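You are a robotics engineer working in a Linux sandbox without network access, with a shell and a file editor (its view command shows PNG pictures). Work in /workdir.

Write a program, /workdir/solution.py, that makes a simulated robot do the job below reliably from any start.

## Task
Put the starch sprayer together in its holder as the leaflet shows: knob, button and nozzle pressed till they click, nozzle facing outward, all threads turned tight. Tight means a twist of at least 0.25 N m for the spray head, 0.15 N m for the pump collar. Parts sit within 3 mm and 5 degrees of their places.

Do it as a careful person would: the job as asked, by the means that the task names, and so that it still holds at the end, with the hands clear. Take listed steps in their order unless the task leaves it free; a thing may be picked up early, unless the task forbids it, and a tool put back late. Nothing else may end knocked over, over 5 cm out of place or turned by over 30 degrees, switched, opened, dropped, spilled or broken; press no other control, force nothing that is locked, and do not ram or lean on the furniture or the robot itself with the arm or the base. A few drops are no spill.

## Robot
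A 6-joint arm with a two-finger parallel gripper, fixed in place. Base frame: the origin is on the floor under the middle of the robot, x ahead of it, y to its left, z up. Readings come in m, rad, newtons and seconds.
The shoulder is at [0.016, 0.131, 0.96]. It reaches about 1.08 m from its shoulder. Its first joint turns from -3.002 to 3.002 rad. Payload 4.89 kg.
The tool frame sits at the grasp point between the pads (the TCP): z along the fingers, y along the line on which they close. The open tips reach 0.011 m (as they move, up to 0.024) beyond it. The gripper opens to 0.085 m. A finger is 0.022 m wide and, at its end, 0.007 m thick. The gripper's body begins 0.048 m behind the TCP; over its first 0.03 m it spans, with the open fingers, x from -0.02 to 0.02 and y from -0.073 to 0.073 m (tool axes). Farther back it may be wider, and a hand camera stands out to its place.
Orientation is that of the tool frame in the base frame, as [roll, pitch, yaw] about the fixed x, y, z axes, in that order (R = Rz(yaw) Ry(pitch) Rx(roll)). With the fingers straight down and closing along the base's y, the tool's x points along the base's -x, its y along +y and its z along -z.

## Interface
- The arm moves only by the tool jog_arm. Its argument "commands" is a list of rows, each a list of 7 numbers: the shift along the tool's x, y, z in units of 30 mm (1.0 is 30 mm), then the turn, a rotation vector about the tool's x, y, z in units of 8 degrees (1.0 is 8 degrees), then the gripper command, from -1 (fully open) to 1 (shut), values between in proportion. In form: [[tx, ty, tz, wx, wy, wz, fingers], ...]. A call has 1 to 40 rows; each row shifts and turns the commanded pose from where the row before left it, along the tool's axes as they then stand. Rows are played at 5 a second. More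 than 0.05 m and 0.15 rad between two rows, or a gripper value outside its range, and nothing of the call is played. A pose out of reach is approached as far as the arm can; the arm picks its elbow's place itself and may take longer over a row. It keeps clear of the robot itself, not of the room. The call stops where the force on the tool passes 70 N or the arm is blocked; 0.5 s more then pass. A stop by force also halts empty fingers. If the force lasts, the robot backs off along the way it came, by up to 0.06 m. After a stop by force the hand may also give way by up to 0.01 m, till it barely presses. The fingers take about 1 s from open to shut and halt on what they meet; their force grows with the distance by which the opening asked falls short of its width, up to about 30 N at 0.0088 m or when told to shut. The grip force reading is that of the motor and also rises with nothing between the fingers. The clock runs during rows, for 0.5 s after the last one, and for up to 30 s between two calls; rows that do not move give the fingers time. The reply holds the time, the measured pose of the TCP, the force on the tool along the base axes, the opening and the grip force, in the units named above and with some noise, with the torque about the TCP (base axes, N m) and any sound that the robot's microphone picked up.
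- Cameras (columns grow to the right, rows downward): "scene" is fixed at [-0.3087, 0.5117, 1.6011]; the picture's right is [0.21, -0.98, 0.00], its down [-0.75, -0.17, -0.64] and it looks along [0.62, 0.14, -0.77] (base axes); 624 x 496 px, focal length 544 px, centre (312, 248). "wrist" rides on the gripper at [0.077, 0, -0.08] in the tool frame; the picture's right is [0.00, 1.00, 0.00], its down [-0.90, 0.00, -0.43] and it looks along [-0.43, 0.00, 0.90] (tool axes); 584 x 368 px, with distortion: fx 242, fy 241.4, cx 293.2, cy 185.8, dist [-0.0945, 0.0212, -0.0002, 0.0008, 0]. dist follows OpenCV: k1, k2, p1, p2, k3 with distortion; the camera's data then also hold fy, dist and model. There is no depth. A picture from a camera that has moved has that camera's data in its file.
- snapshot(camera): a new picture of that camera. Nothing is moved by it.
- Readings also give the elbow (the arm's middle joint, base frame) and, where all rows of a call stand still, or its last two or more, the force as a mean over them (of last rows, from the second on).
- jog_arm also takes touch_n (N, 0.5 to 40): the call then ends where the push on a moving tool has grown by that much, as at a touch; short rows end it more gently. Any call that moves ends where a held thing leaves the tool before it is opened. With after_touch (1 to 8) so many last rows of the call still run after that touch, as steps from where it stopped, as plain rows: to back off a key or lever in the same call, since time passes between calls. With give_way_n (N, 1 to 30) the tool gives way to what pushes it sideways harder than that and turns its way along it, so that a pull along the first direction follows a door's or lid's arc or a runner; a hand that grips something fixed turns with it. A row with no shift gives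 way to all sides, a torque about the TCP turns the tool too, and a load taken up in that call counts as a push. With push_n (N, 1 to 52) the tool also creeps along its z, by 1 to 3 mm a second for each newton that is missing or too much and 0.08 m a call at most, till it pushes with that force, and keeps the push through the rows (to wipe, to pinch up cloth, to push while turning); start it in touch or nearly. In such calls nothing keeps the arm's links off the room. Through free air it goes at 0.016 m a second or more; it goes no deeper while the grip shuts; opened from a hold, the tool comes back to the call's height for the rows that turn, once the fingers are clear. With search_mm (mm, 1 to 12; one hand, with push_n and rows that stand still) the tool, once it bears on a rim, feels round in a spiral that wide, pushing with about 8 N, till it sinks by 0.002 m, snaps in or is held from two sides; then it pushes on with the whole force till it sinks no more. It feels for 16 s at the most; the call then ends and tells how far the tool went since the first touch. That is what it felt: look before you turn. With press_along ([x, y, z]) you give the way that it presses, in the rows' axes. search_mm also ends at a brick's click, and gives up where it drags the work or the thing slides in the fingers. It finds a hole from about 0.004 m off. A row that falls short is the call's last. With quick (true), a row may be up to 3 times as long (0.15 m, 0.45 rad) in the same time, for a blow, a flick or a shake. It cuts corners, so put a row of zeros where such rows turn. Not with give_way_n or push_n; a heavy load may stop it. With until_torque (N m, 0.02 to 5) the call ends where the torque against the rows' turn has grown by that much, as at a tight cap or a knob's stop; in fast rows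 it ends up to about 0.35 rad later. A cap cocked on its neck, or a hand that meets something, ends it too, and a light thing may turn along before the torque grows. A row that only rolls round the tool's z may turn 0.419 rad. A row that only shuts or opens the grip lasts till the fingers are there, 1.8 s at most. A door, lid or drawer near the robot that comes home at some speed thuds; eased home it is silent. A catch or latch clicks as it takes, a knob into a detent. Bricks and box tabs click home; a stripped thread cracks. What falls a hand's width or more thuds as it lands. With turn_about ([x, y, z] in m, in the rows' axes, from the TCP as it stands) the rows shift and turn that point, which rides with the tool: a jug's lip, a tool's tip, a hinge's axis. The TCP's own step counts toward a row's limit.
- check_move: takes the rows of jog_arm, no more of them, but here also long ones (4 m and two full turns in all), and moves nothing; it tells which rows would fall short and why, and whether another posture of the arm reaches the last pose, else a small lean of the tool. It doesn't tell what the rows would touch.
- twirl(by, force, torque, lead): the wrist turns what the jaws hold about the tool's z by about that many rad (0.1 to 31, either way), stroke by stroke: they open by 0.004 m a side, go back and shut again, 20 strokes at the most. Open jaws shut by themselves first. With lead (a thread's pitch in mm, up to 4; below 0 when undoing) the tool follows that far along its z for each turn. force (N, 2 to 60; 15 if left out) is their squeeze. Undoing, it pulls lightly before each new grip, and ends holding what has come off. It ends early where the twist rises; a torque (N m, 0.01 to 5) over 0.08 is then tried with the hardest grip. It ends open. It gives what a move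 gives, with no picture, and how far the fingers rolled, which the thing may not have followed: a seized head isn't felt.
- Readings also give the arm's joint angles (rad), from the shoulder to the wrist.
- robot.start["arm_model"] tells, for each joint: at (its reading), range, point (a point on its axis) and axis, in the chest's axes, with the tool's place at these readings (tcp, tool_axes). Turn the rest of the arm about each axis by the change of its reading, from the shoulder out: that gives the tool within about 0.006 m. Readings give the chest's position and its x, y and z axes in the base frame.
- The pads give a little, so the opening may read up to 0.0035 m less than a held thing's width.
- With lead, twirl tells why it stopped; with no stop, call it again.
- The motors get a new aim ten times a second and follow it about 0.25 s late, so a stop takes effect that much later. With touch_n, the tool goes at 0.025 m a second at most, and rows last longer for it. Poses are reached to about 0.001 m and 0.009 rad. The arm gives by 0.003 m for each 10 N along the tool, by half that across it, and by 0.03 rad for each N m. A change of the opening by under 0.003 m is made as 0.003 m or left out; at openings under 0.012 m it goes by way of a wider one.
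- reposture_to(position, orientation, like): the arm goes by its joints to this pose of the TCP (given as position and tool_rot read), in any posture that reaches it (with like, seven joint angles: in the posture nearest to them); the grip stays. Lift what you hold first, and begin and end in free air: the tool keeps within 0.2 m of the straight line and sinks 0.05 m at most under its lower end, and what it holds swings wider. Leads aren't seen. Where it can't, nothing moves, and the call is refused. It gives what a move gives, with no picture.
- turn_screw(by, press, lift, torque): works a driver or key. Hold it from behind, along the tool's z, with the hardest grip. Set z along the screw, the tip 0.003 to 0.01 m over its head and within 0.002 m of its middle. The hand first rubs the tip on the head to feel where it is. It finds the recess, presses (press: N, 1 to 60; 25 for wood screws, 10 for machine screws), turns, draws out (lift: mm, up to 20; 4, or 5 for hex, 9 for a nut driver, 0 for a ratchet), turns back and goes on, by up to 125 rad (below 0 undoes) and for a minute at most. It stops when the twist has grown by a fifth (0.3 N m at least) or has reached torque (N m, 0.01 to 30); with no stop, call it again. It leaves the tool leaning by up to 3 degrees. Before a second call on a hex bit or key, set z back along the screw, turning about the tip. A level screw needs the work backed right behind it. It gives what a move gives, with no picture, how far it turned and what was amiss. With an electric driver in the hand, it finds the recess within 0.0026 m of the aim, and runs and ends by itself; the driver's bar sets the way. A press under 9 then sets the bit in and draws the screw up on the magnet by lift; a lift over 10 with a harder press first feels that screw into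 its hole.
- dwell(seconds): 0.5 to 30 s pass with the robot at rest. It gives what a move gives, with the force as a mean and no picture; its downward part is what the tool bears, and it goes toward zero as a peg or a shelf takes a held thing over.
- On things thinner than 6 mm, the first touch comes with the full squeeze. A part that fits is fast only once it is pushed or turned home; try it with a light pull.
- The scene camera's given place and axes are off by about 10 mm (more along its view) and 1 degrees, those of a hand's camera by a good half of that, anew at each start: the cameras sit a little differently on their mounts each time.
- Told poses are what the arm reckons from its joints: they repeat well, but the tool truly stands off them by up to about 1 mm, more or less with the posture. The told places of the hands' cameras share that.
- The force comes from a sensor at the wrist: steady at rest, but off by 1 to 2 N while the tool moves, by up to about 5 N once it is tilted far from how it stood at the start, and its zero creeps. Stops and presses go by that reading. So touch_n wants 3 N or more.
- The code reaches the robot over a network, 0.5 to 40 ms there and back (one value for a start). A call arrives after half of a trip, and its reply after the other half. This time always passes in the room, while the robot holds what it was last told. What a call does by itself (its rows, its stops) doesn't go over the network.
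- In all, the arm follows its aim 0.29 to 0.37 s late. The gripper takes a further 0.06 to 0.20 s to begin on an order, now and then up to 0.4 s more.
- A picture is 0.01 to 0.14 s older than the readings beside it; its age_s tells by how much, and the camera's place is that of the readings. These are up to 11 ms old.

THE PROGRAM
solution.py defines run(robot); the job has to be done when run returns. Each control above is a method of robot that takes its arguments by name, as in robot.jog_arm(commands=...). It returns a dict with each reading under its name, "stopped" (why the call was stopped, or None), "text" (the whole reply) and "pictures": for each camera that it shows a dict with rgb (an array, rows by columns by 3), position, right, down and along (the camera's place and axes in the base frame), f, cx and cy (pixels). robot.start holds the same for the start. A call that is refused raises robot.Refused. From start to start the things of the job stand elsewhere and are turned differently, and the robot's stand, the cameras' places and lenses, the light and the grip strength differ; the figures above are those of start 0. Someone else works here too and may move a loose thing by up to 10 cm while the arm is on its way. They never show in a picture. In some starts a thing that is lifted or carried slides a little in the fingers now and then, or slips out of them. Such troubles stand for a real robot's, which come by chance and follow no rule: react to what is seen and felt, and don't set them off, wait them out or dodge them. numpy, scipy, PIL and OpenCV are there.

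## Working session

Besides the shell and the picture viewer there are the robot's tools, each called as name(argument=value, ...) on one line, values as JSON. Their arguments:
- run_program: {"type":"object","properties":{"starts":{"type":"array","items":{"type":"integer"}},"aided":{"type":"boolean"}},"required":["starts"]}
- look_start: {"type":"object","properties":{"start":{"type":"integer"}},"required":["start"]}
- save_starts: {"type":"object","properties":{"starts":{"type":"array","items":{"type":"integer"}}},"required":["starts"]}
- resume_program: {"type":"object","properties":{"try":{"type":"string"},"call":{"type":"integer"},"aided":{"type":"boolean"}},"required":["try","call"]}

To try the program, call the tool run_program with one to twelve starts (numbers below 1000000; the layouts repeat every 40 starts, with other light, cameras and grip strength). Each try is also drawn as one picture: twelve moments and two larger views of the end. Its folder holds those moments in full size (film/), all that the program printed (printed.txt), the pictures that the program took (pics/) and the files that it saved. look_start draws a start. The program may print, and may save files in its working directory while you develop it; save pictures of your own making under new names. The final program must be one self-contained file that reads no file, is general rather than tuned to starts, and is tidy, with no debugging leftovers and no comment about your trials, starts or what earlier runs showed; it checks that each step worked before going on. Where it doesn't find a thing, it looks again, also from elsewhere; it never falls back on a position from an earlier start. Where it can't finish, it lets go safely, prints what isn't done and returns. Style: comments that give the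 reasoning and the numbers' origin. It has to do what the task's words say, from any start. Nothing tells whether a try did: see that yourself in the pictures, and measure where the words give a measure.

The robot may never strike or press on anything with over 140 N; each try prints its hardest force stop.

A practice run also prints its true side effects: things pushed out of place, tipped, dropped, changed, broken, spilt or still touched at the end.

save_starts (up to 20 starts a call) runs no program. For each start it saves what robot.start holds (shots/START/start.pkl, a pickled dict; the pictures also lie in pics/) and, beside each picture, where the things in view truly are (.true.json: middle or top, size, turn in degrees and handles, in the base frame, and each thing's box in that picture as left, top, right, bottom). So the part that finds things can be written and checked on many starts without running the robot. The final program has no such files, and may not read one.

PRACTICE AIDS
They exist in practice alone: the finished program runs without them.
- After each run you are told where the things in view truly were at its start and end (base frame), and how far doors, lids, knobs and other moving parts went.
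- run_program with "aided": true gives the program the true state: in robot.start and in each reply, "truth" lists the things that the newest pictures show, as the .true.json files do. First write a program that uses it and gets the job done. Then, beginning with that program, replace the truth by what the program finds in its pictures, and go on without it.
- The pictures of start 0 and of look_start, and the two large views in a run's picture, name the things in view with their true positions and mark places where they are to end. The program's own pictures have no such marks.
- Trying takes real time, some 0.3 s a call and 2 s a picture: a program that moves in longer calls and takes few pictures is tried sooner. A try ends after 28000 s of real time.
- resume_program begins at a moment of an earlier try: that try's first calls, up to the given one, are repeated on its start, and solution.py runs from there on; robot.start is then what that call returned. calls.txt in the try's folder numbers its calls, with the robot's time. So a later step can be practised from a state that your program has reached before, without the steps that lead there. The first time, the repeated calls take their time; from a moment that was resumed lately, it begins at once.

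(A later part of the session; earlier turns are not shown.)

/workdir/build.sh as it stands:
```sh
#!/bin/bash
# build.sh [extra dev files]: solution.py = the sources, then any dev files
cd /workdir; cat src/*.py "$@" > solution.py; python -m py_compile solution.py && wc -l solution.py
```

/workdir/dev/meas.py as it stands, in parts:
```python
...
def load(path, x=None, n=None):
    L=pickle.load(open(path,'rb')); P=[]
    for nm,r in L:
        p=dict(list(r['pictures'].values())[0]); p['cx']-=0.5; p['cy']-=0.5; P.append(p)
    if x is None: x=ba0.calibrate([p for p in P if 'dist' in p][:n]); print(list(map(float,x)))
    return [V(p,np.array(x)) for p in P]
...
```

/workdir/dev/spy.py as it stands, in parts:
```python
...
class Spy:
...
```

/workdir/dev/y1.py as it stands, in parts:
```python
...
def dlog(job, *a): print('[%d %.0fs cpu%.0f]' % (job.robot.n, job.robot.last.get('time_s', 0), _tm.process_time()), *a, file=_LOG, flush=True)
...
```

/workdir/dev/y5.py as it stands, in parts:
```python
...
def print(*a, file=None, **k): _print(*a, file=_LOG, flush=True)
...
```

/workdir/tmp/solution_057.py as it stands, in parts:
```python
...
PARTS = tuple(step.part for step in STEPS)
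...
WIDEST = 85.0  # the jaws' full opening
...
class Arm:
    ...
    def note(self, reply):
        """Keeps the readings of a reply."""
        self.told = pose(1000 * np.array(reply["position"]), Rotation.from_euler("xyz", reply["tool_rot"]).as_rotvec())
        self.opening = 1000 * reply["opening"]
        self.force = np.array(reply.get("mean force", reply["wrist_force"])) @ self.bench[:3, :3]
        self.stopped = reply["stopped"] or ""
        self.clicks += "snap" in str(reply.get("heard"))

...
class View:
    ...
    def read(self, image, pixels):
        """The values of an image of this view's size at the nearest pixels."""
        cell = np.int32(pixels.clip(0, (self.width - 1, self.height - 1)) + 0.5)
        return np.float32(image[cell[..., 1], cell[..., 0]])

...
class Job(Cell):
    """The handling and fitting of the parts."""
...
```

```bash
cd /workdir && cat src/60_cell.py
```

```text
# ---------------------------------------------------------------- looking and moving about

def standing(x, y, z, towards, tilt=0):
    """Tool pose with the fingers down and the camera towards that bearing; a positive tilt lowers the camera."""
    return pose((x, y, z), towards * DEG * UP) @ DOWN @ about("y", -tilt * DEG)


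# Together the high views show every corner of the bench past the rack and the bottle. The low ones, with their
# slant, pin the camera's mount down.
HIGH_VIEWS = [standing(*v) for v in ((0, -170, 250, -90), (-40, 40, 250, -90), (110, 100, 230, 0, -18),
                                     (120, -90, 240, -20, -5), (-150, -60, 240, -170, 10), (-110, 110, 250, 160, -10))]
LOW_VIEWS = [standing(*v) for v in ((-50, -30, 165, -150, -25), (0, 30, 175, -90, 25), (10, -40, 170, -60, -25))]
HOME = standing(-40, -20, 280, -90)  # the fingertips 80 mm over the finished sprayer
OVER_ALL = 125  # clears the tallest loose part (114 mm), wherever it may stand
PLAUSIBLE = 0.2  # for edge support times colour support; clutter seldom gets nearly half of both right


class Cell:
    """What is known of the bench, and the ways to look at it and move over it."""

    def __init__(self, robot):
        self.robot, self.arm = robot, Arm(robot)
        self.mount, self.gain = HERE, 1.0  # the hand camera's true seat, and its white balance
        # Till the leaflet is found, the arm keeps off the whole back of the bench.
        self.places = {FIXTURE: HERE, BOTTLE: HERE, ROOM: HERE, LEAFLET: pose((20, 170, 0))}
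        self.done = []  # the parts that are fitted
        self.unsure = set()  # parts that may lie any way up
        # Where to look first for a part: where it was taken from or was going, and for the plunger in the rack.
        self.likeliest = {part: [] for part in PARTS}
        self.likeliest[PLUNGER] = [stood(hole.at, PLUNGER.stands) for hole in RACK_HOLES]
        self.refuted = {part: [] for part in PARTS}  # places that a closer look did not bear out
        self.views = []  # since anything last changed on the bench
        self.first = []  # views of the bench as it was laid out
        self.held, self.grip, self.width = None, HERE, 0.0  # the part in the hand, its pose there, the opening on it
        self.random = np.random.default_rng(0)

    def things(self, *but):
        return [(shape, T) for shape, T in self.places.items() if shape not in but]

    def loose(self):
        return [part for part in PARTS if part not in self.done and part is not self.held]

    # -- moving

    @property
    def pace(self):
        """Millimetres a row in free air; a load goes gently, so as not to be flung if it comes loose."""
        return 25.0 if self.held else FAST_SHIFT

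    def route(self, goal):
        """Stops on a clear way to the goal: straight up, across, and straight down. Empty if there is none."""
        arm, start, things = self.arm, self.arm.tool, self.things()
        load = carry(self.grip, self.held.skin) if self.held else np.zeros((0, 3))
        reach = np.vstack([hand_balls(arm.opening)[0], load])
        hang = max(T[2, 3] - carry(T, reach)[:, 2].min() for T in (start, goal))
        ends = arm.gap(np.array([start, goal]), arm.opening, things, load)
        if ends[1] == OUT_OF_REACH:
            return []
        least = min(4, *ends) - 1  # 3 mm covers the models' error, unless an end of the way is tighter than that

        # A loose part may have been moved, so the hand stays over the tallest. The lower a load is carried, the
        # less it bounces if it falls; the plunger stays in its rack till it is its turn.
        floor = 22 + max((p.high[2] for p in self.loose() if p is not PLUNGER), default=0) if self.held else OVER_ALL

        def cost(stops):
            """One for each 10 mm, and more where a load is high or the way passes within 15 mm of something."""
            poses = np.concatenate([arm.between(a, b, 10, 0.08) for a, b in zip([start] + stops, stops)])
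            gaps = arm.gap(poses, arm.opening, things, load)
            rise = (poses[:, 2, 3] - hang - floor).clip(min=0) / 30 * bool(self.held)
            return np.sum(1 + rise + (15 - gaps).clip(min=0) ** 2 / 10) + 1e6 * (gaps.min() < least)

        def plain():
            for height in hang + np.array([floor, floor + 45, 160, 205, 255]):
                a, b = (raised(T, max(0, height - T[2, 3])) for T in (start, goal))
                across = pose(b[:3, 3] - a[:3, 3])
                yield from ([a, *via, b, goal] for via in ([], [across @ a], [inverse(across) @ b], [HOME]))
                if self.held and height < hang + 160 and a[2, 3] < goal[2, 3] - 20:
                    yield from staying_low(a)

        def staying_low(a):  # round the bottle if need be, and rising only near the goal
            for short, bearing in zip(*grid((70, 100, 130), np.arange(0, 360, 45) * DEG)):
                near = pose(short * about("z", bearing)[:3, 0]) @ goal
                low = raised(near, a[2, 3] - near[2, 3])
                half = (a + low)[:3, 3] / 2 * (1, 1, 0)
                wide = pose(unit(half) * max(length(half), 190) - low[:3, 3] * (1, 1, 0)) @ low
                yield from ([a, *via, low, near, goal] for via in ([], [wide]))

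        def roundabout():  # near the end of its reach the arm can rise only by drawing in
            inward = unit(carry(inverse(arm.bench), SHOULDER[None])[0] * (1, 1, 0))
            for k in range(80):
                a, b = (pose(self.random.choice([0, 40, 90]) * inward + self.random.uniform(0, 180) * UP) @ T
                        for T in (start, goal))
                via = standing(*self.random.uniform((-200, -300, OVER_ALL + hang, -180, -40), (150, 80, 380, 180, 40)))
                yield [a, via, b, goal]

        for ways in (plain, roundabout):
            options = list(ways())
            costs = [cost(stops) for stops in options]
            if min(costs) < 1e6:
                return options[np.argmin(costs)]
        return []

    def slipped(self):
        """Raises if the jaws have closed in on where the held part was."""
        if self.held and self.arm.opening < self.width - 0.5 * SQUEEZE:
            part, self.held = self.held, None
            self.lose(part)
            self.arm.note(self.robot.dwell(seconds=3))  # till it has stopped rolling
            self.views = []
            raise Trouble(f"the {part.name} left the fingers")

    def move(self, goal, step=FAST_SHIFT, **options):
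        """Straight to the goal. False if a touch that was asked for ended the move."""
        guard = {"touch_n": 15} if self.arm.knocks else {}  # three times what the force reading may drift
        for _ in range(4):
            arrived = self.arm.line(goal, step, **{**guard, **options})
            if "held thing" in self.arm.stopped:  # it may only have slid: see whether the jaws close in
                self.arm.shift((0, 0, 0), rest=4)
                self.slipped()
                continue
            self.slipped()
            if arrived or "touch_n" in options:
                return arrived
            self.arm.knocks += 1
            break
        raise Trouble(f"the arm stopped: {self.arm.stopped}")

    def visit(self, goal):
        """Goes to the goal by a clear way. False if there is none."""
        stops = self.route(goal)
        for stop in stops:
            if length((stop - self.arm.tool)[:3, 3]) <= 2 and angle_between(stop, self.arm.tool) <= 1.5 * DEG:
                continue  # it is there already, as nearly as the arm reaches a pose
            if stop is goal:
                self.descend(stop)
            else:
                self.move(stop, self.pace)
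        return bool(stops)

    def descend(self, goal):
        """Straight to the goal. It goes slowly and ready to stop at a touch from where the hand passes near
        something, and wherever it sinks with a load or down among the loose parts."""
        start = self.arm.tool
        poses = self.arm.between(start, goal, 5, 0.08)
        safe = self.arm.gap(poses, self.arm.opening, self.things()) > 12
        if goal[2, 3] < start[2, 3] - 10:
            safe &= (poses[:, 2, 3] - tip_reach(self.arm.opening) > OVER_ALL) & (self.held is None)
        quick = np.cumprod(safe).sum()
        if quick:
            self.move(poses[quick - 1], self.pace)
        if quick < len(poses) and not self.move(goal, 5, touch_n=10):
            self.move(start, 10)
            raise Trouble("the hand touched something on its way down")

    def travel(self, goal):
        if not self.visit(goal):
            raise Trouble("no clear way for the arm")

    # -- looking

    def open_wide(self):
        """Opens the jaws out of the camera's way. The hand first leaves a place that is too tight for that."""
        if any(self.arm.gap(self.arm.tool[None], opening, self.things()) < 1 for opening in (WIDEST / 2, WIDEST)):
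            self.travel(HOME)
        self.arm.jaws(WIDEST)

    def picture(self):
        self.arm.shift((0, 0, 0), rest=1)  # a picture may be 0.14 s older than the pose told with it
        return self.robot.snapshot(camera="wrist")["pictures"]["wrist"], self.arm.told, self.arm.opening

    def view(self, picture, told, opening):
        back = inverse(self.arm.bench)
        return View(picture, back @ camera_pose(picture) @ self.mount, back @ told, opening, self.gain)

    def look(self):
        return self.view(*self.picture())

    def keep(self, views):
        self.views = (self.views + views)[-18:]  # each takes up to 9 MB

    def tour(self, poses, margin):
        """Pictures from those of the poses that the arm can take."""
        roomy = self.arm.gap(np.array(poses), self.arm.opening, self.things()) > margin
        return [self.picture() for T, fine in zip(poses, roomy) if fine and self.visit(T)]

    def anywhere(self, count):
        """Further places to look from, spread over the bench."""
        low, high = (-330, -300, 150, -180, -30), (200, 130, 280, 180, 40)
        return [standing(*self.random.uniform(low, high)) for _ in range(count)]

    def look_closely(self, points, count, *but):
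        """Views of the points from near by, past everything else and from well different sides."""
        arm, centre = self.arm, (points.min(0) + points.max(0)) / 2
        self.open_wide()
        spots = np.array([(25, 0, 40), (35, 65, 40), (35, -65, 40), (15, 0, 80), (25, 90, 80), (25, -90, 80),
                          (10, 0, 140), (10, 110, 160), (10, -110, 160)])  # in the tool frame, clear of the fingers
        turns = np.array([standing(0, 0, 0, towards, tilt) for towards in range(0, 360, 20) for tilt in (-25, 0, 25)])
        poses = (pose(centre) @ turns[:, None] @ pose(-spots)).reshape(-1, 4, 4)
        for opening, margin in ((WIDEST, 12), (WIDEST / 2, 5), (0, 5)):  # the jaws may be shut from there
            poses = poses[arm.gap(poses, opening, self.things()) > margin]
        eyes = carry(poses, LENS_AT[None])[:, 0]
        points = self.random.choice(points, 12)
        hidden = np.any([shape.hides(T, np.tile(points, (len(eyes), 1)), np.repeat(eyes, 12, 0))
                         for shape, T in self.things(*but)], 0).reshape(-1, 12).mean(1)
        size = np.ptp(points, axis=0).max()
        # From 125 mm a pixel is half a millimetre. Views 55 degrees apart tell depth about as well as width.
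        cost = 8 * hidden + np.abs(length(eyes - centre) - max(125, 1.4 * size)) / 50
        views = []
        while len(views) < count and cost.min(initial=np.inf) < np.inf:
            k = np.argmin(cost + 0.4 * np.abs(arm.joints(poses) - arm.joints(arm.tool)).sum(1))
            cost[k] = np.inf
            if self.visit(poses[k]):
                views.append(self.look())
                apart = np.arccos(np.clip(unit(eyes - centre) @ unit(eyes[k] - centre), -1, 1))
                cost += 6 * ramp(apart, 55 * DEG, 0)
        if not views:
            raise Trouble("no place to look from")
        self.keep(views)
        return views

    # -- the bench

    def find_the_bench(self):
        """Places the bench frame by the scene camera, and then more nearly by the hand camera."""
        arm, picture = self.arm, self.robot.start["pictures"]["scene"]
        for _ in range(4):
            support, bench = find_bench(View(picture, camera_pose(picture)), 1100, 180, TABLE)
            if support > 0.5:  # clutter can mimic up to 0.4 of the edges
                break
            # The arm may be in the way. Towards its own stand and upward it meets nothing.
            out = arm.told[:3, 3] * (1, 1, 0)
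            arm.shift(40 * UP - unit(out) * np.clip(length(out) - 380, 0, 120) + 70 * np.cross(UP, unit(out)))
            picture = self.robot.snapshot(camera="scene")["pictures"]["scene"]
        else:
            raise Trouble("the holder is not in view")
        arm.bench = bench
        # The scene camera may be 70 mm out, so the hand turns only once it is well away from the wall.
        arm.shift(HOME[:3, 3] - arm.tool[:3, 3])
        arm.jaws(WIDEST)
        for T in (HOME, along("y", -60) @ HOME, along("x", -60) @ HOME):
            self.move(T)
            support, bench = find_bench(self.look(), 120, 10, 0)
            if support > 0.45:
                arm.bench = arm.bench @ bench
                return
        raise Trouble("the holder is not where the scene camera showed it")

    def calibrate(self):
        """Finds the hand camera's seat and the bench frame to about 0.5 mm, the light's cast and the leaflet."""
        pictures = self.tour(HIGH_VIEWS, 20)
        for more in (LOW_VIEWS, self.anywhere(6), self.anywhere(6)):
            self.mount = calibrate([picture for picture, _, _ in pictures])
            for again in (False, True):  # the first fit makes it safe to go lower for more pictures
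                views = [self.view(*p) for p in pictures]
                T = find_nearby(LANDMARKS, views, *[np.arange(-24, 25, 3.0)] * 2, np.arange(-3, 3.1, 1.5), 12)
                T, seat = fit_mount(LANDMARKS, T, views, [(BOTTLE, T)], (5, 4, 3, 2, 1.5, 1, 0.7, 0.7))
                support = edge_support(LANDMARKS, T, views, [(BOTTLE, T)])[0]
                self.mount, self.arm.bench = self.mount @ seat, self.arm.bench @ stood(T, T[2, 3])
                if not again:
                    pictures += self.tour(more, 12)
            if support > 0.6:  # most edges then lie within a pixel of the model's
                break
        else:
            raise Trouble("the hand camera's pictures do not agree")
        self.gain = white_balance(views[:6])
        self.views = [self.view(*p) for p in pictures]
        self.places[LEAFLET] = find_leaflet(self.views, self.things(LEAFLET, ROOM))

    # -- the parts

    def quality(self, part, T, views):
        """Edge support times colour support. Grey says nothing on a grey table, so there the edges count twice."""
        things = self.things(part)
        edges = edge_support(part, T, views, things)[0]
        return edges * (edges if part.colour == "grey" else colour_support(part, T, views, things))

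    def can_rest(self, part, T):
        """A part neither floats nor sinks into things, except into the holes that are made for it."""
        if lean(T) < 20 * DEG and any(length((T - other)[:2, 3]) < 15 for other in self.likeliest[part]):
            return True
        return abs(clearance(carry(T, part.skin), 0, self.things(part))) < 5

    def best_of(self, part, guesses, views):
        """The best of the fits from these guesses: its quality and its pose. One that accounts for more edges, like
        a cap seen from its open side, counts for more, and upright gets the benefit of doubt."""
        def merit(found):
            quality, T = found
            count = edge_support(part, T, views, self.things(part))[1]
            return quality * count ** 0.25 * (1.1 if lean(T) < 10 * DEG else 1)

        fits = [self.settled(part, T, views) for T in guesses]
        return max(((self.quality(part, T, views) * self.can_rest(part, T), T) for T in fits), key=merit)

    def settled(self, part, T, views):
        """The pose fitted to the views. If that stands on the bench or on the part's stand, it does so exactly."""
        things = self.things(part)
        if len(views) > 1:
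            T = fit(part, T, views, things, (3, 3, 3, 8, 8, 8))
        if part is RING and lean(T) > 90 * DEG:  # it is the same either way up
            T = T @ pose(2 * RING.middle) @ DOWN
        for height in {0, part.stands}:
            if lean(T) < 9 * DEG and abs(T[2, 3] - height) < 2.5:
                return fit(part, stood(T, height), views, things, (3, 3, 0.01, 0.01, 0.01, 8), (3, 2, 1.5, 1, 1, 0.7))
        return T if len(views) > 1 else fit(part, T, views, things, (1, 1, 0.3, 1, 1, 2))

    def search(self, part, upright):
        """Looks for the part in the views so far, first where it is likeliest, and notes a plausible place."""
        # One that has fallen may lie on the bench, the holder, the rack or the sprayer.
        heights = [part.stands + 0.8 * part.high[2]] if upright else [5, 13, 25, 40, 82, 95, 125, 160]
        things = self.things(part)

        def judged(guesses):
            quality, T = self.best_of(part, guesses, self.views)
            middle = carry(T, part.middle[None])[0]
            if part.colour != "grey" and all(length((T - other)[:3, 3]) > 50 for other in self.likeliest[part]):
                # Shaded wood or a drawing on the leaflet can pass for a part, but it did so from the start.
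                was, now = (colour_support(part, T, views, things) for views in (self.first, self.views))
                quality *= ramp(now, was, 1) / (now + 1e-9)
            return quality * 0.6 ** sum(length(middle - other) < 20 for other in self.refuted[part]), T

        found = [judged([T]) for T in self.likeliest[part]]
        count = 8 if part.colour in ("black", "grey") else 3  # shadows give these more false leads
        for spot in likely_spots(part, self.views, self.first, things, heights, count):
            if any(quality > 2 * PLAUSIBLE for quality, _ in found):
                break
            guess = pose_at(part, spot, self.views, things, "upright" if upright else "any way")
            found.append(judged(other_ways(part, guess, self.views, not upright)))
        quality, T = best(found)
        if quality > (1.2 if upright else 0.6) * PLAUSIBLE:  # a closer look follows on any find
            self.places[part] = T

    def take_stock(self, needed, upright=False):
        """Checks all loose parts from above and looks for those that have gone; for the needed ones, again and
        again from other places. With `upright`, they are first sought standing as they were laid out."""
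        for attempt in range(4):
            if attempt or len(self.views) < 5:
                self.open_wide()
                self.keep([self.view(*p) for p in self.tour(self.anywhere(6) if attempt else HIGH_VIEWS, 12)])
            for part in self.loose():
                if part in self.places and not self.on_bottle(part) and self.gone(part, self.views):
                    self.lose(part)
            # The plainest parts first: once known, they no longer mislead the search for the others.
            for standing_only in (True, False) if upright else (False,):
                for part in (TUBE, HEAD, KNOB, RING, COLLAR, NOZZLE, BUTTON, BARREL, PLUNGER):
                    if part in self.loose() and part not in self.places:
                        self.search(part, standing_only)
            if all(part in self.places for part in needed):
                return

    def lose(self, part):
        """Forgets where the part is, and which way up."""
        self.places.pop(part, None)
        self.unsure.add(part)

    def on_bottle(self, part):
        """Whether the part is up at the bottle's neck, within the head's span. It may be sunk in so far that only a
        close look shows it."""
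        T = self.places[part]
        return carry(T, part.skin)[:, 2].max() > 110 and length(T[:2, 3]) < 80

    def gone(self, part, views):
        """Whether the views show the part's place well, but not the part."""
        T, things = self.places[part], self.things(part)
        views = [v for v in views if v.sees(carry(T, part.flesh), things).mean() > 0.5]
        return bool(views) and self.quality(part, self.settled(part, T, views), views) < 0.7 * PLAUSIBLE

    def track_bottle(self, views):
        """The bottle has play in its holder. Follows it, with what is fitted, by its rim or by the head."""
        anchor, shape = (HEAD, HEAD) if HEAD in self.done else (BOTTLE, RIM)
        was = self.places[anchor]
        T = fit(shape, was, views, self.things(anchor), (2, 2, 1, 0.3, 0.3, 3 * (anchor is HEAD) + 0.01))
        for thing in [BOTTLE] + self.done:
            self.places[thing] = T @ inverse(was) @ self.places[thing]

    def inspect(self, part):
        """Measures the part's pose from close by; raises if it is not there."""
        if part not in self.places:
            self.take_stock([part])
            if part not in self.places:
                raise Lost(f"the {part.name} is nowhere to be seen")
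        T = self.places[part]
        points, on_bottle = carry(T, part.skin), self.on_bottle(part)
        if on_bottle:
            points = points[points[:, 2] > points[:, 2].max() - 25]  # the rest may be sunk in it
        views = self.look_closely(points, 3 if part in self.unsure else 2, part)
        if on_bottle:
            self.track_bottle(views)
        unsure = part in self.unsure
        quality, T = self.best_of(part, other_ways(part, T, views, unsure), views)
        quality *= 1 if unsure else 1.5  # just as it was expected, less evidence will do
        if unsure or quality < 2 * PLAUSIBLE:
            guesses = [T] if unsure else []
            for posture in ("any way", "lying"):  # a half hidden part has many fair fits; on its side is the likeliest
                other = pose_at(part, points.mean(0), views, self.things(part), posture)
                guesses += other_ways(part, other, views, True)
            found = self.best_of(part, guesses, views)
            quality, T = found if unsure else best([(quality, T), found])
        if quality < PLAUSIBLE * (0.7 if part.colour == "grey" else 1):  # grey on grey shows fewer of its edges
            self.refuted[part].append(carry(self.places[part], part.middle[None])[0])
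            self.views = views  # the older ones may show it where it no longer is
            self.lose(part)
            raise Trouble(f"the {part.name} is not where it was thought to be")
        self.places[part] = T
        self.unsure.discard(part)
```

```bash
cd /workdir && cat src/70_plans.py
```

```text
# ---------------------------------------------------------------- choosing how to take a part and put it down
# Costs have no unit: 1 is about as unwelcome as a 30 degree tilt of the hand, or 4 mm of room instead of plenty.

LIFT = 60  # with the way back along the fingers, enough to draw the plunger out of the rack


@dataclass
class Grasp:
    tool: np.ndarray  # the tool's pose in the part's axes
    width: float
    opening: float  # of the jaws on the way in
    back: float  # the length of that way, along the fingers
    cost: float


@dataclass
class Goals:
    """Poses in which a part may be let go, what each costs, and from how high it has to be lowered there."""
    poses: np.ndarray
    costs: np.ndarray
    lowered: float


def squared(part, T):
    """A round part's pose spun so that its y axis lies level, or along the bench's if it stands on end."""
    if not part.round:
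        return T
    return T @ about("z", np.arctan2(T[2, 1], T[2, 0]) if abs(T[2, 2]) < 0.999 else -heading(T) * np.sign(T[2, 2]))


def tried(tools, failed):
    """How often each tool pose, or one much like it, has come to nothing. What has failed is tried otherwise."""
    return sum((length((tools - tool)[:, :3, 3]) < 8) & (angle_between(tools, tool) < 25 * DEG) for tool in failed)


def ways_to_hold(part, hold, T, failed):
    """Tool poses in the part's axes for one hold on the part at T, cheapest first, and their costs."""
    side, tilt, bite, aside, flip = grid(np.arange(0, 360, 10) * DEG, np.arange(-180, 180, 10) * DEG,
                                         (3, 5, 8, 12), (0, -4, 4, -7, 7, -9, 9), (0, np.pi) if hold.shift else (0,))
    contact = about("z", side) @ pose((0, hold.shift, hold.height))
    G = (contact @ DOWN @ about("y", tilt) @ along("x", aside) @ along("z", bite - tip_reach(hold.width))
         @ about("z", flip))
    # Best is a grip from straight above, with level jaws, centred on the pads and near the part's middle.
    slant, slope = lean(T @ G @ DOWN), np.abs((T @ G)[:, 2, 1])
    lever = length(((T @ contact)[:, :3, 3] - carry(T, part.middle[None]))[:, :2])
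    costs = (np.abs(tilt) / (45 * DEG) + (np.abs(tilt) > DEG) + (slant / (35 * DEG)) ** 2 + 6 * slope
             + np.abs(bite - hold.bite) / 4 + np.abs(aside) / 3 + lever / 25 + 0.5 * part.holds.index(hold))
    costs += 3 * tried(T @ G, failed)
    fine = (slant < 72 * DEG) & (slope < 0.4)
    if hold.shift:  # the inner pad bridges the ring only with both its corners in
        fine &= (aside == 0) & (bite * np.cos(tilt) - 11 * np.abs(np.sin(tilt)) > 2)
    order = [k for k in np.argsort(costs, kind="stable") if fine[k]]
    return G[order], costs[order]


def strain(arm, tools):
    """The cost of a wrist near the end of its roll, which is at 3.05 rad."""
    return 2 * ramp(np.abs(arm.joints(tools)[..., 5]), 2.6, 3)


def workable(up):
    """Whether, with "up" lying like this in the tool's axes, the fingers neither point up nor close from below."""
    return (up[..., 2] < 0.1) & (np.abs(up[..., 1]) < 0.4)


def placing(arm, grip, width, goals, things):
    """The cheapest way to bring a part, held at `grip` in the tool frame, to one of the goals:
    its cost, the tool's pose there and the opening that lets go. None if there is none."""
    tools = goals.poses @ inverse(grip)
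    slant = lean(tools @ DOWN)
    costs = goals.costs + (slant / (45 * DEG)) ** 2 + strain(arm, tools)
    costs += 0.15 * np.abs(arm.joints(tools) - arm.joints(arm.tool)).sum(1)
    costs[~workable(tools[:, 2, :3])] = np.inf
    opening = width + 7  # the pads give 3.5 mm, and as much again frees the part
    # Tool poses, the jaws' opening there, the least room that will do, and how much more room is worth.
    checks = [(tools, width, 0.3, 0), (tools, opening, 0.3, 1), (raised(tools, goals.lowered / 2), width, 2, 1),
              (raised(tools, goals.lowered), width, 4, 1), (tools @ along("z", -30), opening, 4, 1)]
    for poses, jaws, least, weight in checks:
        left = np.flatnonzero(costs < np.inf)
        if not len(left):
            return None
        gaps = in_batches(partial(arm.gap, opening=jaws, things=things), poses[left])
        costs[left] += np.where(gaps > least, weight * 2 / (np.abs(gaps) + 1), np.inf)
    chosen = np.argmin(costs)
    return (costs[chosen], tools[chosen], opening) if costs[chosen] < np.inf else None


def way_in_costs(arm, part, T, G, width, openings, back, things, lifted):
    """For each of the openings, what it costs to reach each of the grasps G, close on the part and lift it out."""
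    centres, radii = hand_balls(width)
    fine = clearance(carry(G, centres), radii, [(part, HERE)]) > -1.3  # only the pads' give may overlap the part
    if not part.round:  # a pad that meets a spout or handle turns the part
        fine &= clearance(carry(G, centres), radii, [(Shape(*part.solids[1:]), HERE)]) > 1.5
    fine[fine] = arm.gap(T @ G[fine], width, things) > 1
    stages = ((0, 0), (10, 0), (back, 0), (back, 30), (back, LIFT))  # back along the fingers, then up
    tools = np.array([raised(T @ G[fine] @ along("z", -out), up) for out, up in stages])
    load = clearance(carry(tools @ inverse(G[fine]), part.skin), 0, things)
    free = (load.min(0) > load[0].clip(max=0) - 1.5) | (not lifted)  # it may touch whatever it stands on or in
    gaps = np.zeros((len(openings), len(G)))
    fine[fine] = free
    for k, opening in enumerate(openings):
        gaps[k, fine] = arm.gap(tools[:, free], opening, things + [(part, T)]).min(0)
    return np.where(gaps > 1, 4 / gaps.clip(min=1) + strain(arm, T @ G), np.inf)


def choose_grasp(arm, part, T, goals, things, failed=(), lifted=True):
    """A cheap grasp on the part at T from which it can be brought to one of the goals, or None."""
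    chosen, enough, ends = None, np.inf, {}
    ups = np.unique(goals.poses[:, 2, :3].round(3), axis=0)
    for back, hold in ((back, hold) for back in (25, 80) for hold in part.holds):  # the long way is for under things
        if chosen and chosen.back < back:
            break
        G, costs = ways_to_hold(part, hold, T, failed)
        fits = workable(ups @ G[:, :3, :3]).any(1)
        G, costs = G[fits], costs[fits]
        for first in range(0, len(G), 72):
            if costs[first] > enough:
                break
            batch, openings = slice(first, first + 72), hold.width + np.array([18, 11, 6])
            options = costs[batch] + way_in_costs(arm, part, T, G[batch], hold.width, openings, back, things, lifted)
            for k in np.argsort(options.min(0))[:12]:
                cost, tool = options[:, k].min(), G[first + k]
                if cost > (chosen.cost if chosen else 1e9):
                    break
                key = np.round(inverse(tool)[:3, 2 * part.round:] + 0.001, 1).tobytes()  # a round part's spin is free
                if key not in ends:
                    ends[key] = placing(arm, inverse(tool), hold.width, goals, things)
                end = ends[key]
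                if end and (not chosen or cost + end[0] < chosen.cost):
                    chosen = Grasp(tool, hold.width, openings[np.argmin(options[:, k])], back, cost + end[0])
                    enough = costs[first + k] + 0.4 * (chosen.cost - costs[first + k])  # others will hardly do better
    return chosen


def seat(step, places):
    """Where the step's part belongs. The head's thread is tight 11.5 degrees beyond two turns, so it starts that
    much round and ends with its spout as the leaflet shows. The nozzle points the same way, outward."""
    x, y, z = carry(places[step.onto], np.array([step.mouth]))[0]
    turn = {HEAD: 11.5 * DEG, NOZZLE: heading(places[step.onto])}.get(step.part, 0)
    return pose((x, y, z - step.depth), turn * UP)


def seat_goals(step, places):
    """The part over its seat: the lower the better, and a round one spun any way."""
    lowest = 0 if step.clicks else step.rests
    height, spin = grid(np.linspace(lowest, step.loose, 14 if step.loose > lowest else 1),
                        np.arange(0, 360, 15) * DEG if step.part.round else [0])
    return Goals(raised(seat(step, places), height) @ about("z", spin), (0.6 if step.clicks else 0.2) * height,
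                 step.depth + 15)


def bench_goals(part, tip, things, random):
    """Poses, tipped by this angle, at the roomiest spots of the bench's free front. Slanted fingers reach under a
    small part, so one that won't topple may be let go a little over the bench. Which way a lying part points is left
    to chance: most ways allow the next grip, but put down as it lay it would be no better off."""
    spots = np.column_stack(grid(np.arange(-160, 161, 20.0), np.arange(-290, -129, 20.0), [20]))
    room = clearance(spots[:, None], 0, [(shape, T) for shape, T in things if shape is not ROOM], 130)
    spots = spots[peaks(room - length(spots - (0, -220, 20)) / 10 + 50, spots, 90, 2)]
    turn, spin = grid(np.arange(0, 360, 20) * DEG, np.arange(0, 360, 10) * DEG if np.sin(tip) > 0.01 else [0])
    poses = (pose(spots)[:, None] @ about("z", turn) @ about("y", tip) @ about("z", spin) @ pose(-part.middle))
    poses = poses.reshape(-1, 4, 4)
    poses = raised(poses, -carry(poses, part.skin)[..., 2].min(1))
    height = carry(poses, part.middle[None])[:, 0, 2]
    falls = np.array([0.0] if tip == 0 and part in (TUBE, BARREL, PLUNGER, BUTTON) else [0, 3, 6, 10, 14])
    costs = (height - height.min()) / 4 + falls[:, None] / 3  # the lower it lies, the surer it stays
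    costs += 1.5 * length(poses[:, :3, 2] - about("z", random.uniform(0, 2 * np.pi))[:3, 0]) * np.sin(tip)
    return Goals(raised(poses, falls[:, None]).reshape(-1, 4, 4), costs.ravel(), 30)


def open_ways(part, T, things):
    """Level directions in which the part can be moved, each with how far it can go, and a cost: the less room it
    leads to for a hand over the part, the more."""
    ways = about("z", np.arange(0, 360, 15) * DEG)[:, :3, 0]
    walls = [(BOUNDS if shape is ROOM else shape, at) for shape, at in things]
    shifts = np.multiply.outer(np.arange(10, 115, 15.0), ways)[:, :, None]
    body = carry(T, part.flesh)
    free = np.cumprod(clearance(body + shifts, 0, walls) > min(0, clearance(body, 0, walls) - 1), 0)
    column = carry(T, part.middle[None]) + np.outer((0, 50, 100), UP)  # up to the head's handle
    rooms = free * clearance(column + shifts, 0, walls, 70)
    gains = rooms.max(0) >= min(70, clearance(column, 0, walls, 70) + 10)  # along a wall it only gets into a corner
    room = gains * rooms.sum(0)
    return [(ways[k], 15 * free[:, k].sum(), 12 * (1 - room[k] / room.max()))
            for k in peaks(room - 0.3 * room.max(), ways, 0.2, 8)]


def fingertips(turns, opening):
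    """The corners of one finger's end, or of both when shut, from the TCP for each of the tool's orientations."""
    across = (opening / 2 if opening else -7, opening / 2 + 7)
    return carry(turns, np.column_stack(grid((-11, 11), across, [tip_reach(opening)])))


def from_behind(part, T, way, opening):
    """Tool poses with a fingertip low down behind the part, the longest strokes that are of use, and costs."""
    behind, aside, bearing, tilt, spin = grid((4, 12), (0, -8, 8, -14, 14), np.arange(0, 360, 30) * DEG,
                                              np.r_[0, 5, 10:61:10] * DEG, np.arange(0, 360, 15) * DEG)
    turns = about("z", bearing) @ about("y", tilt) @ about("z", spin) @ DOWN
    tips, skin, middle = fingertips(turns, opening), carry(T, part.skin), carry(T, part.middle[None])[0]
    places = middle - tips.mean(1) + np.outer(aside, np.cross(UP, way))
    places += np.outer((skin @ way).min() - behind - (tips @ way).max(1) - places @ way, way)
    places[:, 2] = 0.6 * middle[2] + 0.4 * skin[:, 2].min() - tips[..., 2].min(1)  # under its middle, lest it jam
    corner = np.diff(np.sort(tips @ way)[:, -2:])[:, 0]  # a corner that leads lets the part slip off
    return pose(places) @ turns, behind + 70, tilt / (20 * DEG) + np.abs(aside) / 4 + behind / 5 + corner / 4


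def on_its_back(part, T, way, opening):
    """Tool poses with the fingertips on top of the part, the longest strokes that roll it along, and costs."""
    middle = carry(T, part.middle[None])[0]
    body = middle + np.column_stack(grid(np.arange(-20, 21.0), np.arange(-20, 21.0), np.arange(0, 56.0)))
    body = body[part.distance(carry(inverse(T), body)) < 0.3]
    back = body[np.argmax(body[:, 2] - 0.3 * length((body - middle)[:, :2]))]
    # A rolling part goes half as fast as the tips, so they start as far behind its back as they can.
    behind, aslant, tilt, spin = grid((4, 8, 12, 18), np.arange(-45, 46, 15) * DEG, np.arange(0, 51, 10) * DEG,
                                      np.arange(0, 360, 15) * DEG)
    turns = about("z", np.arctan2(way[1], way[0]) + aslant) @ about("y", tilt) @ about("z", spin) @ DOWN
    tips = fingertips(turns, opening)
    places = back - tips.mean(1)
    places += np.outer(back @ way - behind - (tips @ way).min(1) - places @ way, way)
    places[:, 2] = back[2] - tips[..., 2].min(1)
    costs = tilt / (15 * DEG) + np.abs(aslant) / (20 * DEG) + np.abs(np.sin(2 * spin))
    # The tips have no better hold on it than the bench has, so this does little unless the part can roll that way.
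    rolls = part.round * abs(T[:3, 2] @ np.cross(way, UP))
    return pose(places) @ turns, 2 * behind + 6, costs + 16 - 12 * rolls ** 2


def way_to(tool):
    """The stops on the way in to a tight place, from outside along the fingers, to 8 mm over the tool's pose."""
    return [raised(tool, 8) @ along("z", -back) for back in (90, 60, 30, 0)]


def drawing_out(arm, part, T, things, failed, before):
    """For a part that lies too near something to be gripped: where the tool starts, its stroke towards the open, the
    jaws' opening, and whether they are to bear on the part. None if the hand has no room even for that.
    It is loath to undo the stroke `before`, lest the part be pushed to and fro."""
    if carry(T, part.skin)[:, 2].max() > 90:  # on or in the bottle, it would drag that along; or it stands tall
        return None
    chosen, enough = None, np.inf
    # One finger of the open hand reaches 42 mm farther under something than the shut ones do.
    manners = ((from_behind, WIDEST), (from_behind, 0), (on_its_back, 0))
    for (way, run, cost), (manner, opening) in product(open_ways(part, T, things), manners):
        tools, strokes, costs = manner(part, T, way, opening)
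        strokes = strokes.clip(max=run + 10.0)
        costs += cost + strain(arm, tools) + 3 * tried(tools, failed) + 7 * (way @ before < 0) - strokes / 10
        gaps = np.full(len(tools), np.inf)

        def room(poses, obstacles):
            """The hand's clearance at those of the poses that are still in the running."""
            left, found = (gaps > 1.5) & (costs < enough), np.zeros(len(tools))
            if left.any():
                found[left] = in_batches(partial(arm.gap, opening=opening, things=obstacles), poses[left])
            return found

        stops = way_to(tools)
        for poses in [tools, *stops, *(raised(stops[0], height) for height in (30, 60, 90, 120))]:
            gaps = np.minimum(gaps, room(poses, things + [(part, T)] * (manner is from_behind)))
        along_way = [pose(np.outer(strokes.clip(max=far), way)) @ tools for far in range(10, 91, 10)]
        free = np.cumprod([np.minimum(room(at, things), room(raised(at, 8), things)) > 1.5 for at in along_way], 0)
        reach = np.minimum(strokes, 10 * free.sum(0))
        costs = np.where(free[1], costs + (strokes - reach) / 10 + 6 / gaps.clip(min=1), np.inf)
        k = np.argmin(costs)
        if costs[k] < enough:
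            chosen, enough = (tools[k], reach[k] * way, opening, manner is on_its_back), costs[k]
    return chosen
```

```bash
cd /workdir && cat > tmp/sl1.py <<'E'
import glob,pickle,numpy as np,re
for d in sorted(glob.glob('runs/0[2-5]*')):
    try: C=pickle.load(open(d+'/calls.pkl','rb'))
    except Exception as e: continue
    for k,c in enumerate(C):
        if 'held thing' in str(c[4].get('stopped')):
            # last grip
            j=k
            while j>0 and not (C[j][2].startswith('pick') and C[j][4].get('opening',1)<C[j-1][4].get('opening',0)-0.004 and C[j][3].get('commands')==1): j-=1
            p=np.array(c[4]['position']); q=np.array(C[j][4]['position'])
            print(d[5:],c[0],c[2][:28],'| calls since grip',k-j,'t %.1f'%(c[4]['time_s']-C[j][4]['time_s']),'z %.0f'%(p[2]*1000-740),'moved %.0f'%(1000*np.linalg.norm((p-q)[:2])),'open %.0f -> %.0f'%(C[j][4]['opening']*1000, 1000*C[min(k+1,len(C)-1)][4].get('opening',0)))
E
python tmp/sl1.py
```

```text
020_start46 495 pick thumb button | calls since grip 2 t 2.8 z 120 moved 0 open 17 -> 8
023_start214 294 pick spray head | calls since grip 2 t 2.6 z 141 moved 0 open 32 -> 22
024_start235 146 insert spray head | calls since grip 4 t 5.3 z 186 moved 28 open 31 -> 21
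024_start235 548 pick spray nozzle | calls since grip 2 t 2.7 z 102 moved 20 open 19 -> 9
024_start235 779 pick spray nozzle | calls since grip 0 t 0.0 z 32 moved 0 open 19 -> 46
024_start235 825 pick spray nozzle | calls since grip 0 t 0.0 z 32 moved 0 open 19 -> 46
024_start235 871 pick spray nozzle | calls since grip 0 t 0.0 z 32 moved 0 open 20 -> 46
024_start235 917 pick spray nozzle | calls since grip 0 t 0.0 z 34 moved 0 open 20 -> 47
024_start235 1111 pick spray nozzle | calls since grip 0 t 0.0 z 32 moved 0 open 19 -> 47
025_start238 107 insert sealing ring | calls since grip 4 t 5.4 z 161 moved 139 open 12 -> 3
025_start238 506 insert pump collar | calls since grip 4 t 5.0 z 198 moved 37 open 39 -> 29
025_start238 626 pick pump knob | calls since grip 2 t 2.9 z 112 moved 10 open 36 -> 26
025_start46 78 approach  | calls since grip 20 t 54.9 z 155 moved 250 open 40 -> 30
025_start46 228 pick pump barrel | calls since grip 2 t 2.4 z 194 moved 1 open 30 -> 20
025_start46 630 insert spray nozzle | calls since grip 4 t 5.3 z 166 moved 41 open 19 -> 8
027_start238 271 insert pump plunger | calls since grip 4 t 6.6 z 288 moved 194 open 9 -> 0
028_start242 644 insert pump collar | calls since grip 3 t 4.1 z 153 moved 0 open 40 -> 29
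028_start247 939 put_down  | calls since grip 58 t 206.9 z 187 moved 2 open 40 -> 29
028_start247 1538 insert pump collar | calls since grip 4 t 5.4 z 186 moved 125 open 39 -> 29
028_start254 111 insert dip tube | calls since grip 4 t 5.1 z 236 moved 45 open 40 -> 30
028_start254 160 insert dip tube | calls since grip 4 t 6.1 z 243 moved 135 open 39 -> 30
030_start296 433 insert thumb button | calls since grip 3 t 5.5 z 245 moved 224 open 18 -> 7
030_start307 153 insert spray head | calls since grip 3 t 5.4 z 169 moved 18 open 32 -> 21
034_start330 616 insert spray nozzle | calls since grip 2 t 6.5 z 153 moved 150 open 19 -> 8
034_start345 560 insert spray nozzle | calls since grip 2 t 6.7 z 55 moved 55 open 19 -> 8
039_start423 111 insert sealing ring | calls since grip 3 t 3.9 z 139 moved 62 open 11 -> 2
039_start424 163 insert spray head | calls since grip 3 t 4.6 z 169 moved 74 open 31 -> 22
040_start515 334 insert pump collar | calls since grip 2 t 6.4 z 114 moved 9 open 38 -> 29
040_start515 747 insert spray nozzle | calls since grip 2 t 6.0 z 56 moved 97 open 19 -> 8
040_start515 795 insert spray nozzle | calls since grip 2 t 3.9 z 55 moved 6 open 19 -> 8
040_start526 160 insert spray head | calls since grip 2 t 3.5 z 167 moved 1 open 32 -> 22
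040_start544 468 insert spray nozzle | calls since grip 3 t 7.2 z 55 moved 84 open 19 -> 9
041_start625 503 insert spray nozzle | calls since grip 3 t 11.2 z 56 moved 199 open 19 -> 8
041_start634 111 insert sealing ring | calls since grip 3 t 4.4 z 140 moved 66 open 11 -> 1
044_start732 163 pick spray head | calls since grip 1 t 1.5 z 82 moved 1 open 31 -> 22
044_start732 313 insert pump plunger | calls since grip 3 t 5.8 z 278 moved 168 open 9 -> 0
046_start735 112 insert sealing ring | calls since grip 3 t 4.2 z 141 moved 70 open 12 -> 3
048_start657 640 insert pump knob | calls since grip 3 t 4.8 z 125 moved 100 open 36 -> 26
048_start657 1119  | calls since grip 3 t 5.5 z 77 moved 85 open 19 -> 8
048_start657 1204  | calls since grip 2 t 3.1 z 132 moved 1 open 19 -> 8
048_start729 22761 insert thumb button | calls since grip 21909 t 25326.2 z 249 moved 150 open 18 -> 8
056_start780 450 insert spray nozzle | calls since grip 2 t 9.8 z 54 moved 216 open 19 -> 10
056_start782 107 insert sealing ring | calls since grip 2 t 3.5 z 139 moved 1 open 11 -> 2
056_start785 486 insert spray nozzle | calls since grip 2 t 5.0 z 55 moved 27 open 19 -> 9
056_start787 594 insert spray nozzle | calls since grip 4 t 7.2 z 186 moved 226 open 19 -> 10
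056_start788 407 insert thumb button | calls since grip 3 t 5.4 z 141 moved 78 open 18 -> 8
056_start816 506 insert spray nozzle | calls since grip 2 t 4.1 z 55 moved 87 open 19 -> 8
```

```bash
cd /workdir
cat > dev/y6.py <<'E'

# ======================= drops each part with some probability at a random moment of its carry
_rng = np.random.default_rng()
_print = print
def print(*a, file=None, **k): _print(*a, file=_LOG, flush=True)
_P = 0.5
_todo = {p: _rng.random() < _P for p in PARTS}
_state = dict(at=None, job=None, drops=[])
_pk0 = Job.pick
def _pick(j, part, grasp, lifted=True):
    _state['job'] = j
    _state['at'] = _rng.uniform(1.0, 6.5) if _todo[part] and lifted else None
    return _pk0(j, part, grasp, lifted)
Job.pick = _pick
_cg = Job.check_grip
def _check(j):
    _state['at'] = None
    return _cg(j)
Job.check_grip = _check
_ga = Spy.__getattr__
def _getattr(s, name):
    f = _ga(s, name)
    if name != 'jog_arm': return f
    def call(**kw):
        j = _state['job']
        if _state['at'] is None or not j.held: return f(**kw)
        rows = np.array(kw['commands']); k = int(_state['at'] / 0.2)
        if k >= len(rows) - 1 or 'touch_n' in kw:
            _state['at'] = max(0, _state['at'] - 0.2 * len(rows) - 0.5); return f(**kw)
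        _state['at'] = None; _todo[j.held] = False; _state['drops'].append(j.held.name.split()[1])
        g = rows[0, 6]; rows = rows[:k + 5].copy(); wide = max(-1, 1 - 2 * (j.width + 12) / WIDEST); rows[k:, 6] = wide
        still = np.zeros((1, 7))
        rows = np.vstack([rows] + [still + [0, 0, 0, 0, 0, 0, wide]] * 2)[:40]
        f(commands=rows.tolist())
        r = dict(f(commands=[[0.0] * 6 + [float(g)]])); r['stopped'] = 'the held thing left'
        j.arm.note(r); dlog(j, '#### DROP', j.held.name, (j.arm.tool @ j.grip)[:3, 3].round())
        return r
    return call
Spy.__getattr__ = _getattr
_run2 = run
def run(robot):
    _run2(robot); _print('drops', _state['drops'], '|', open('dev.txt').read().splitlines()[-2][:100])
E
./build.sh dev/spy.py dev/y1.py dev/y6.py
```

```text
2286 solution.py
```

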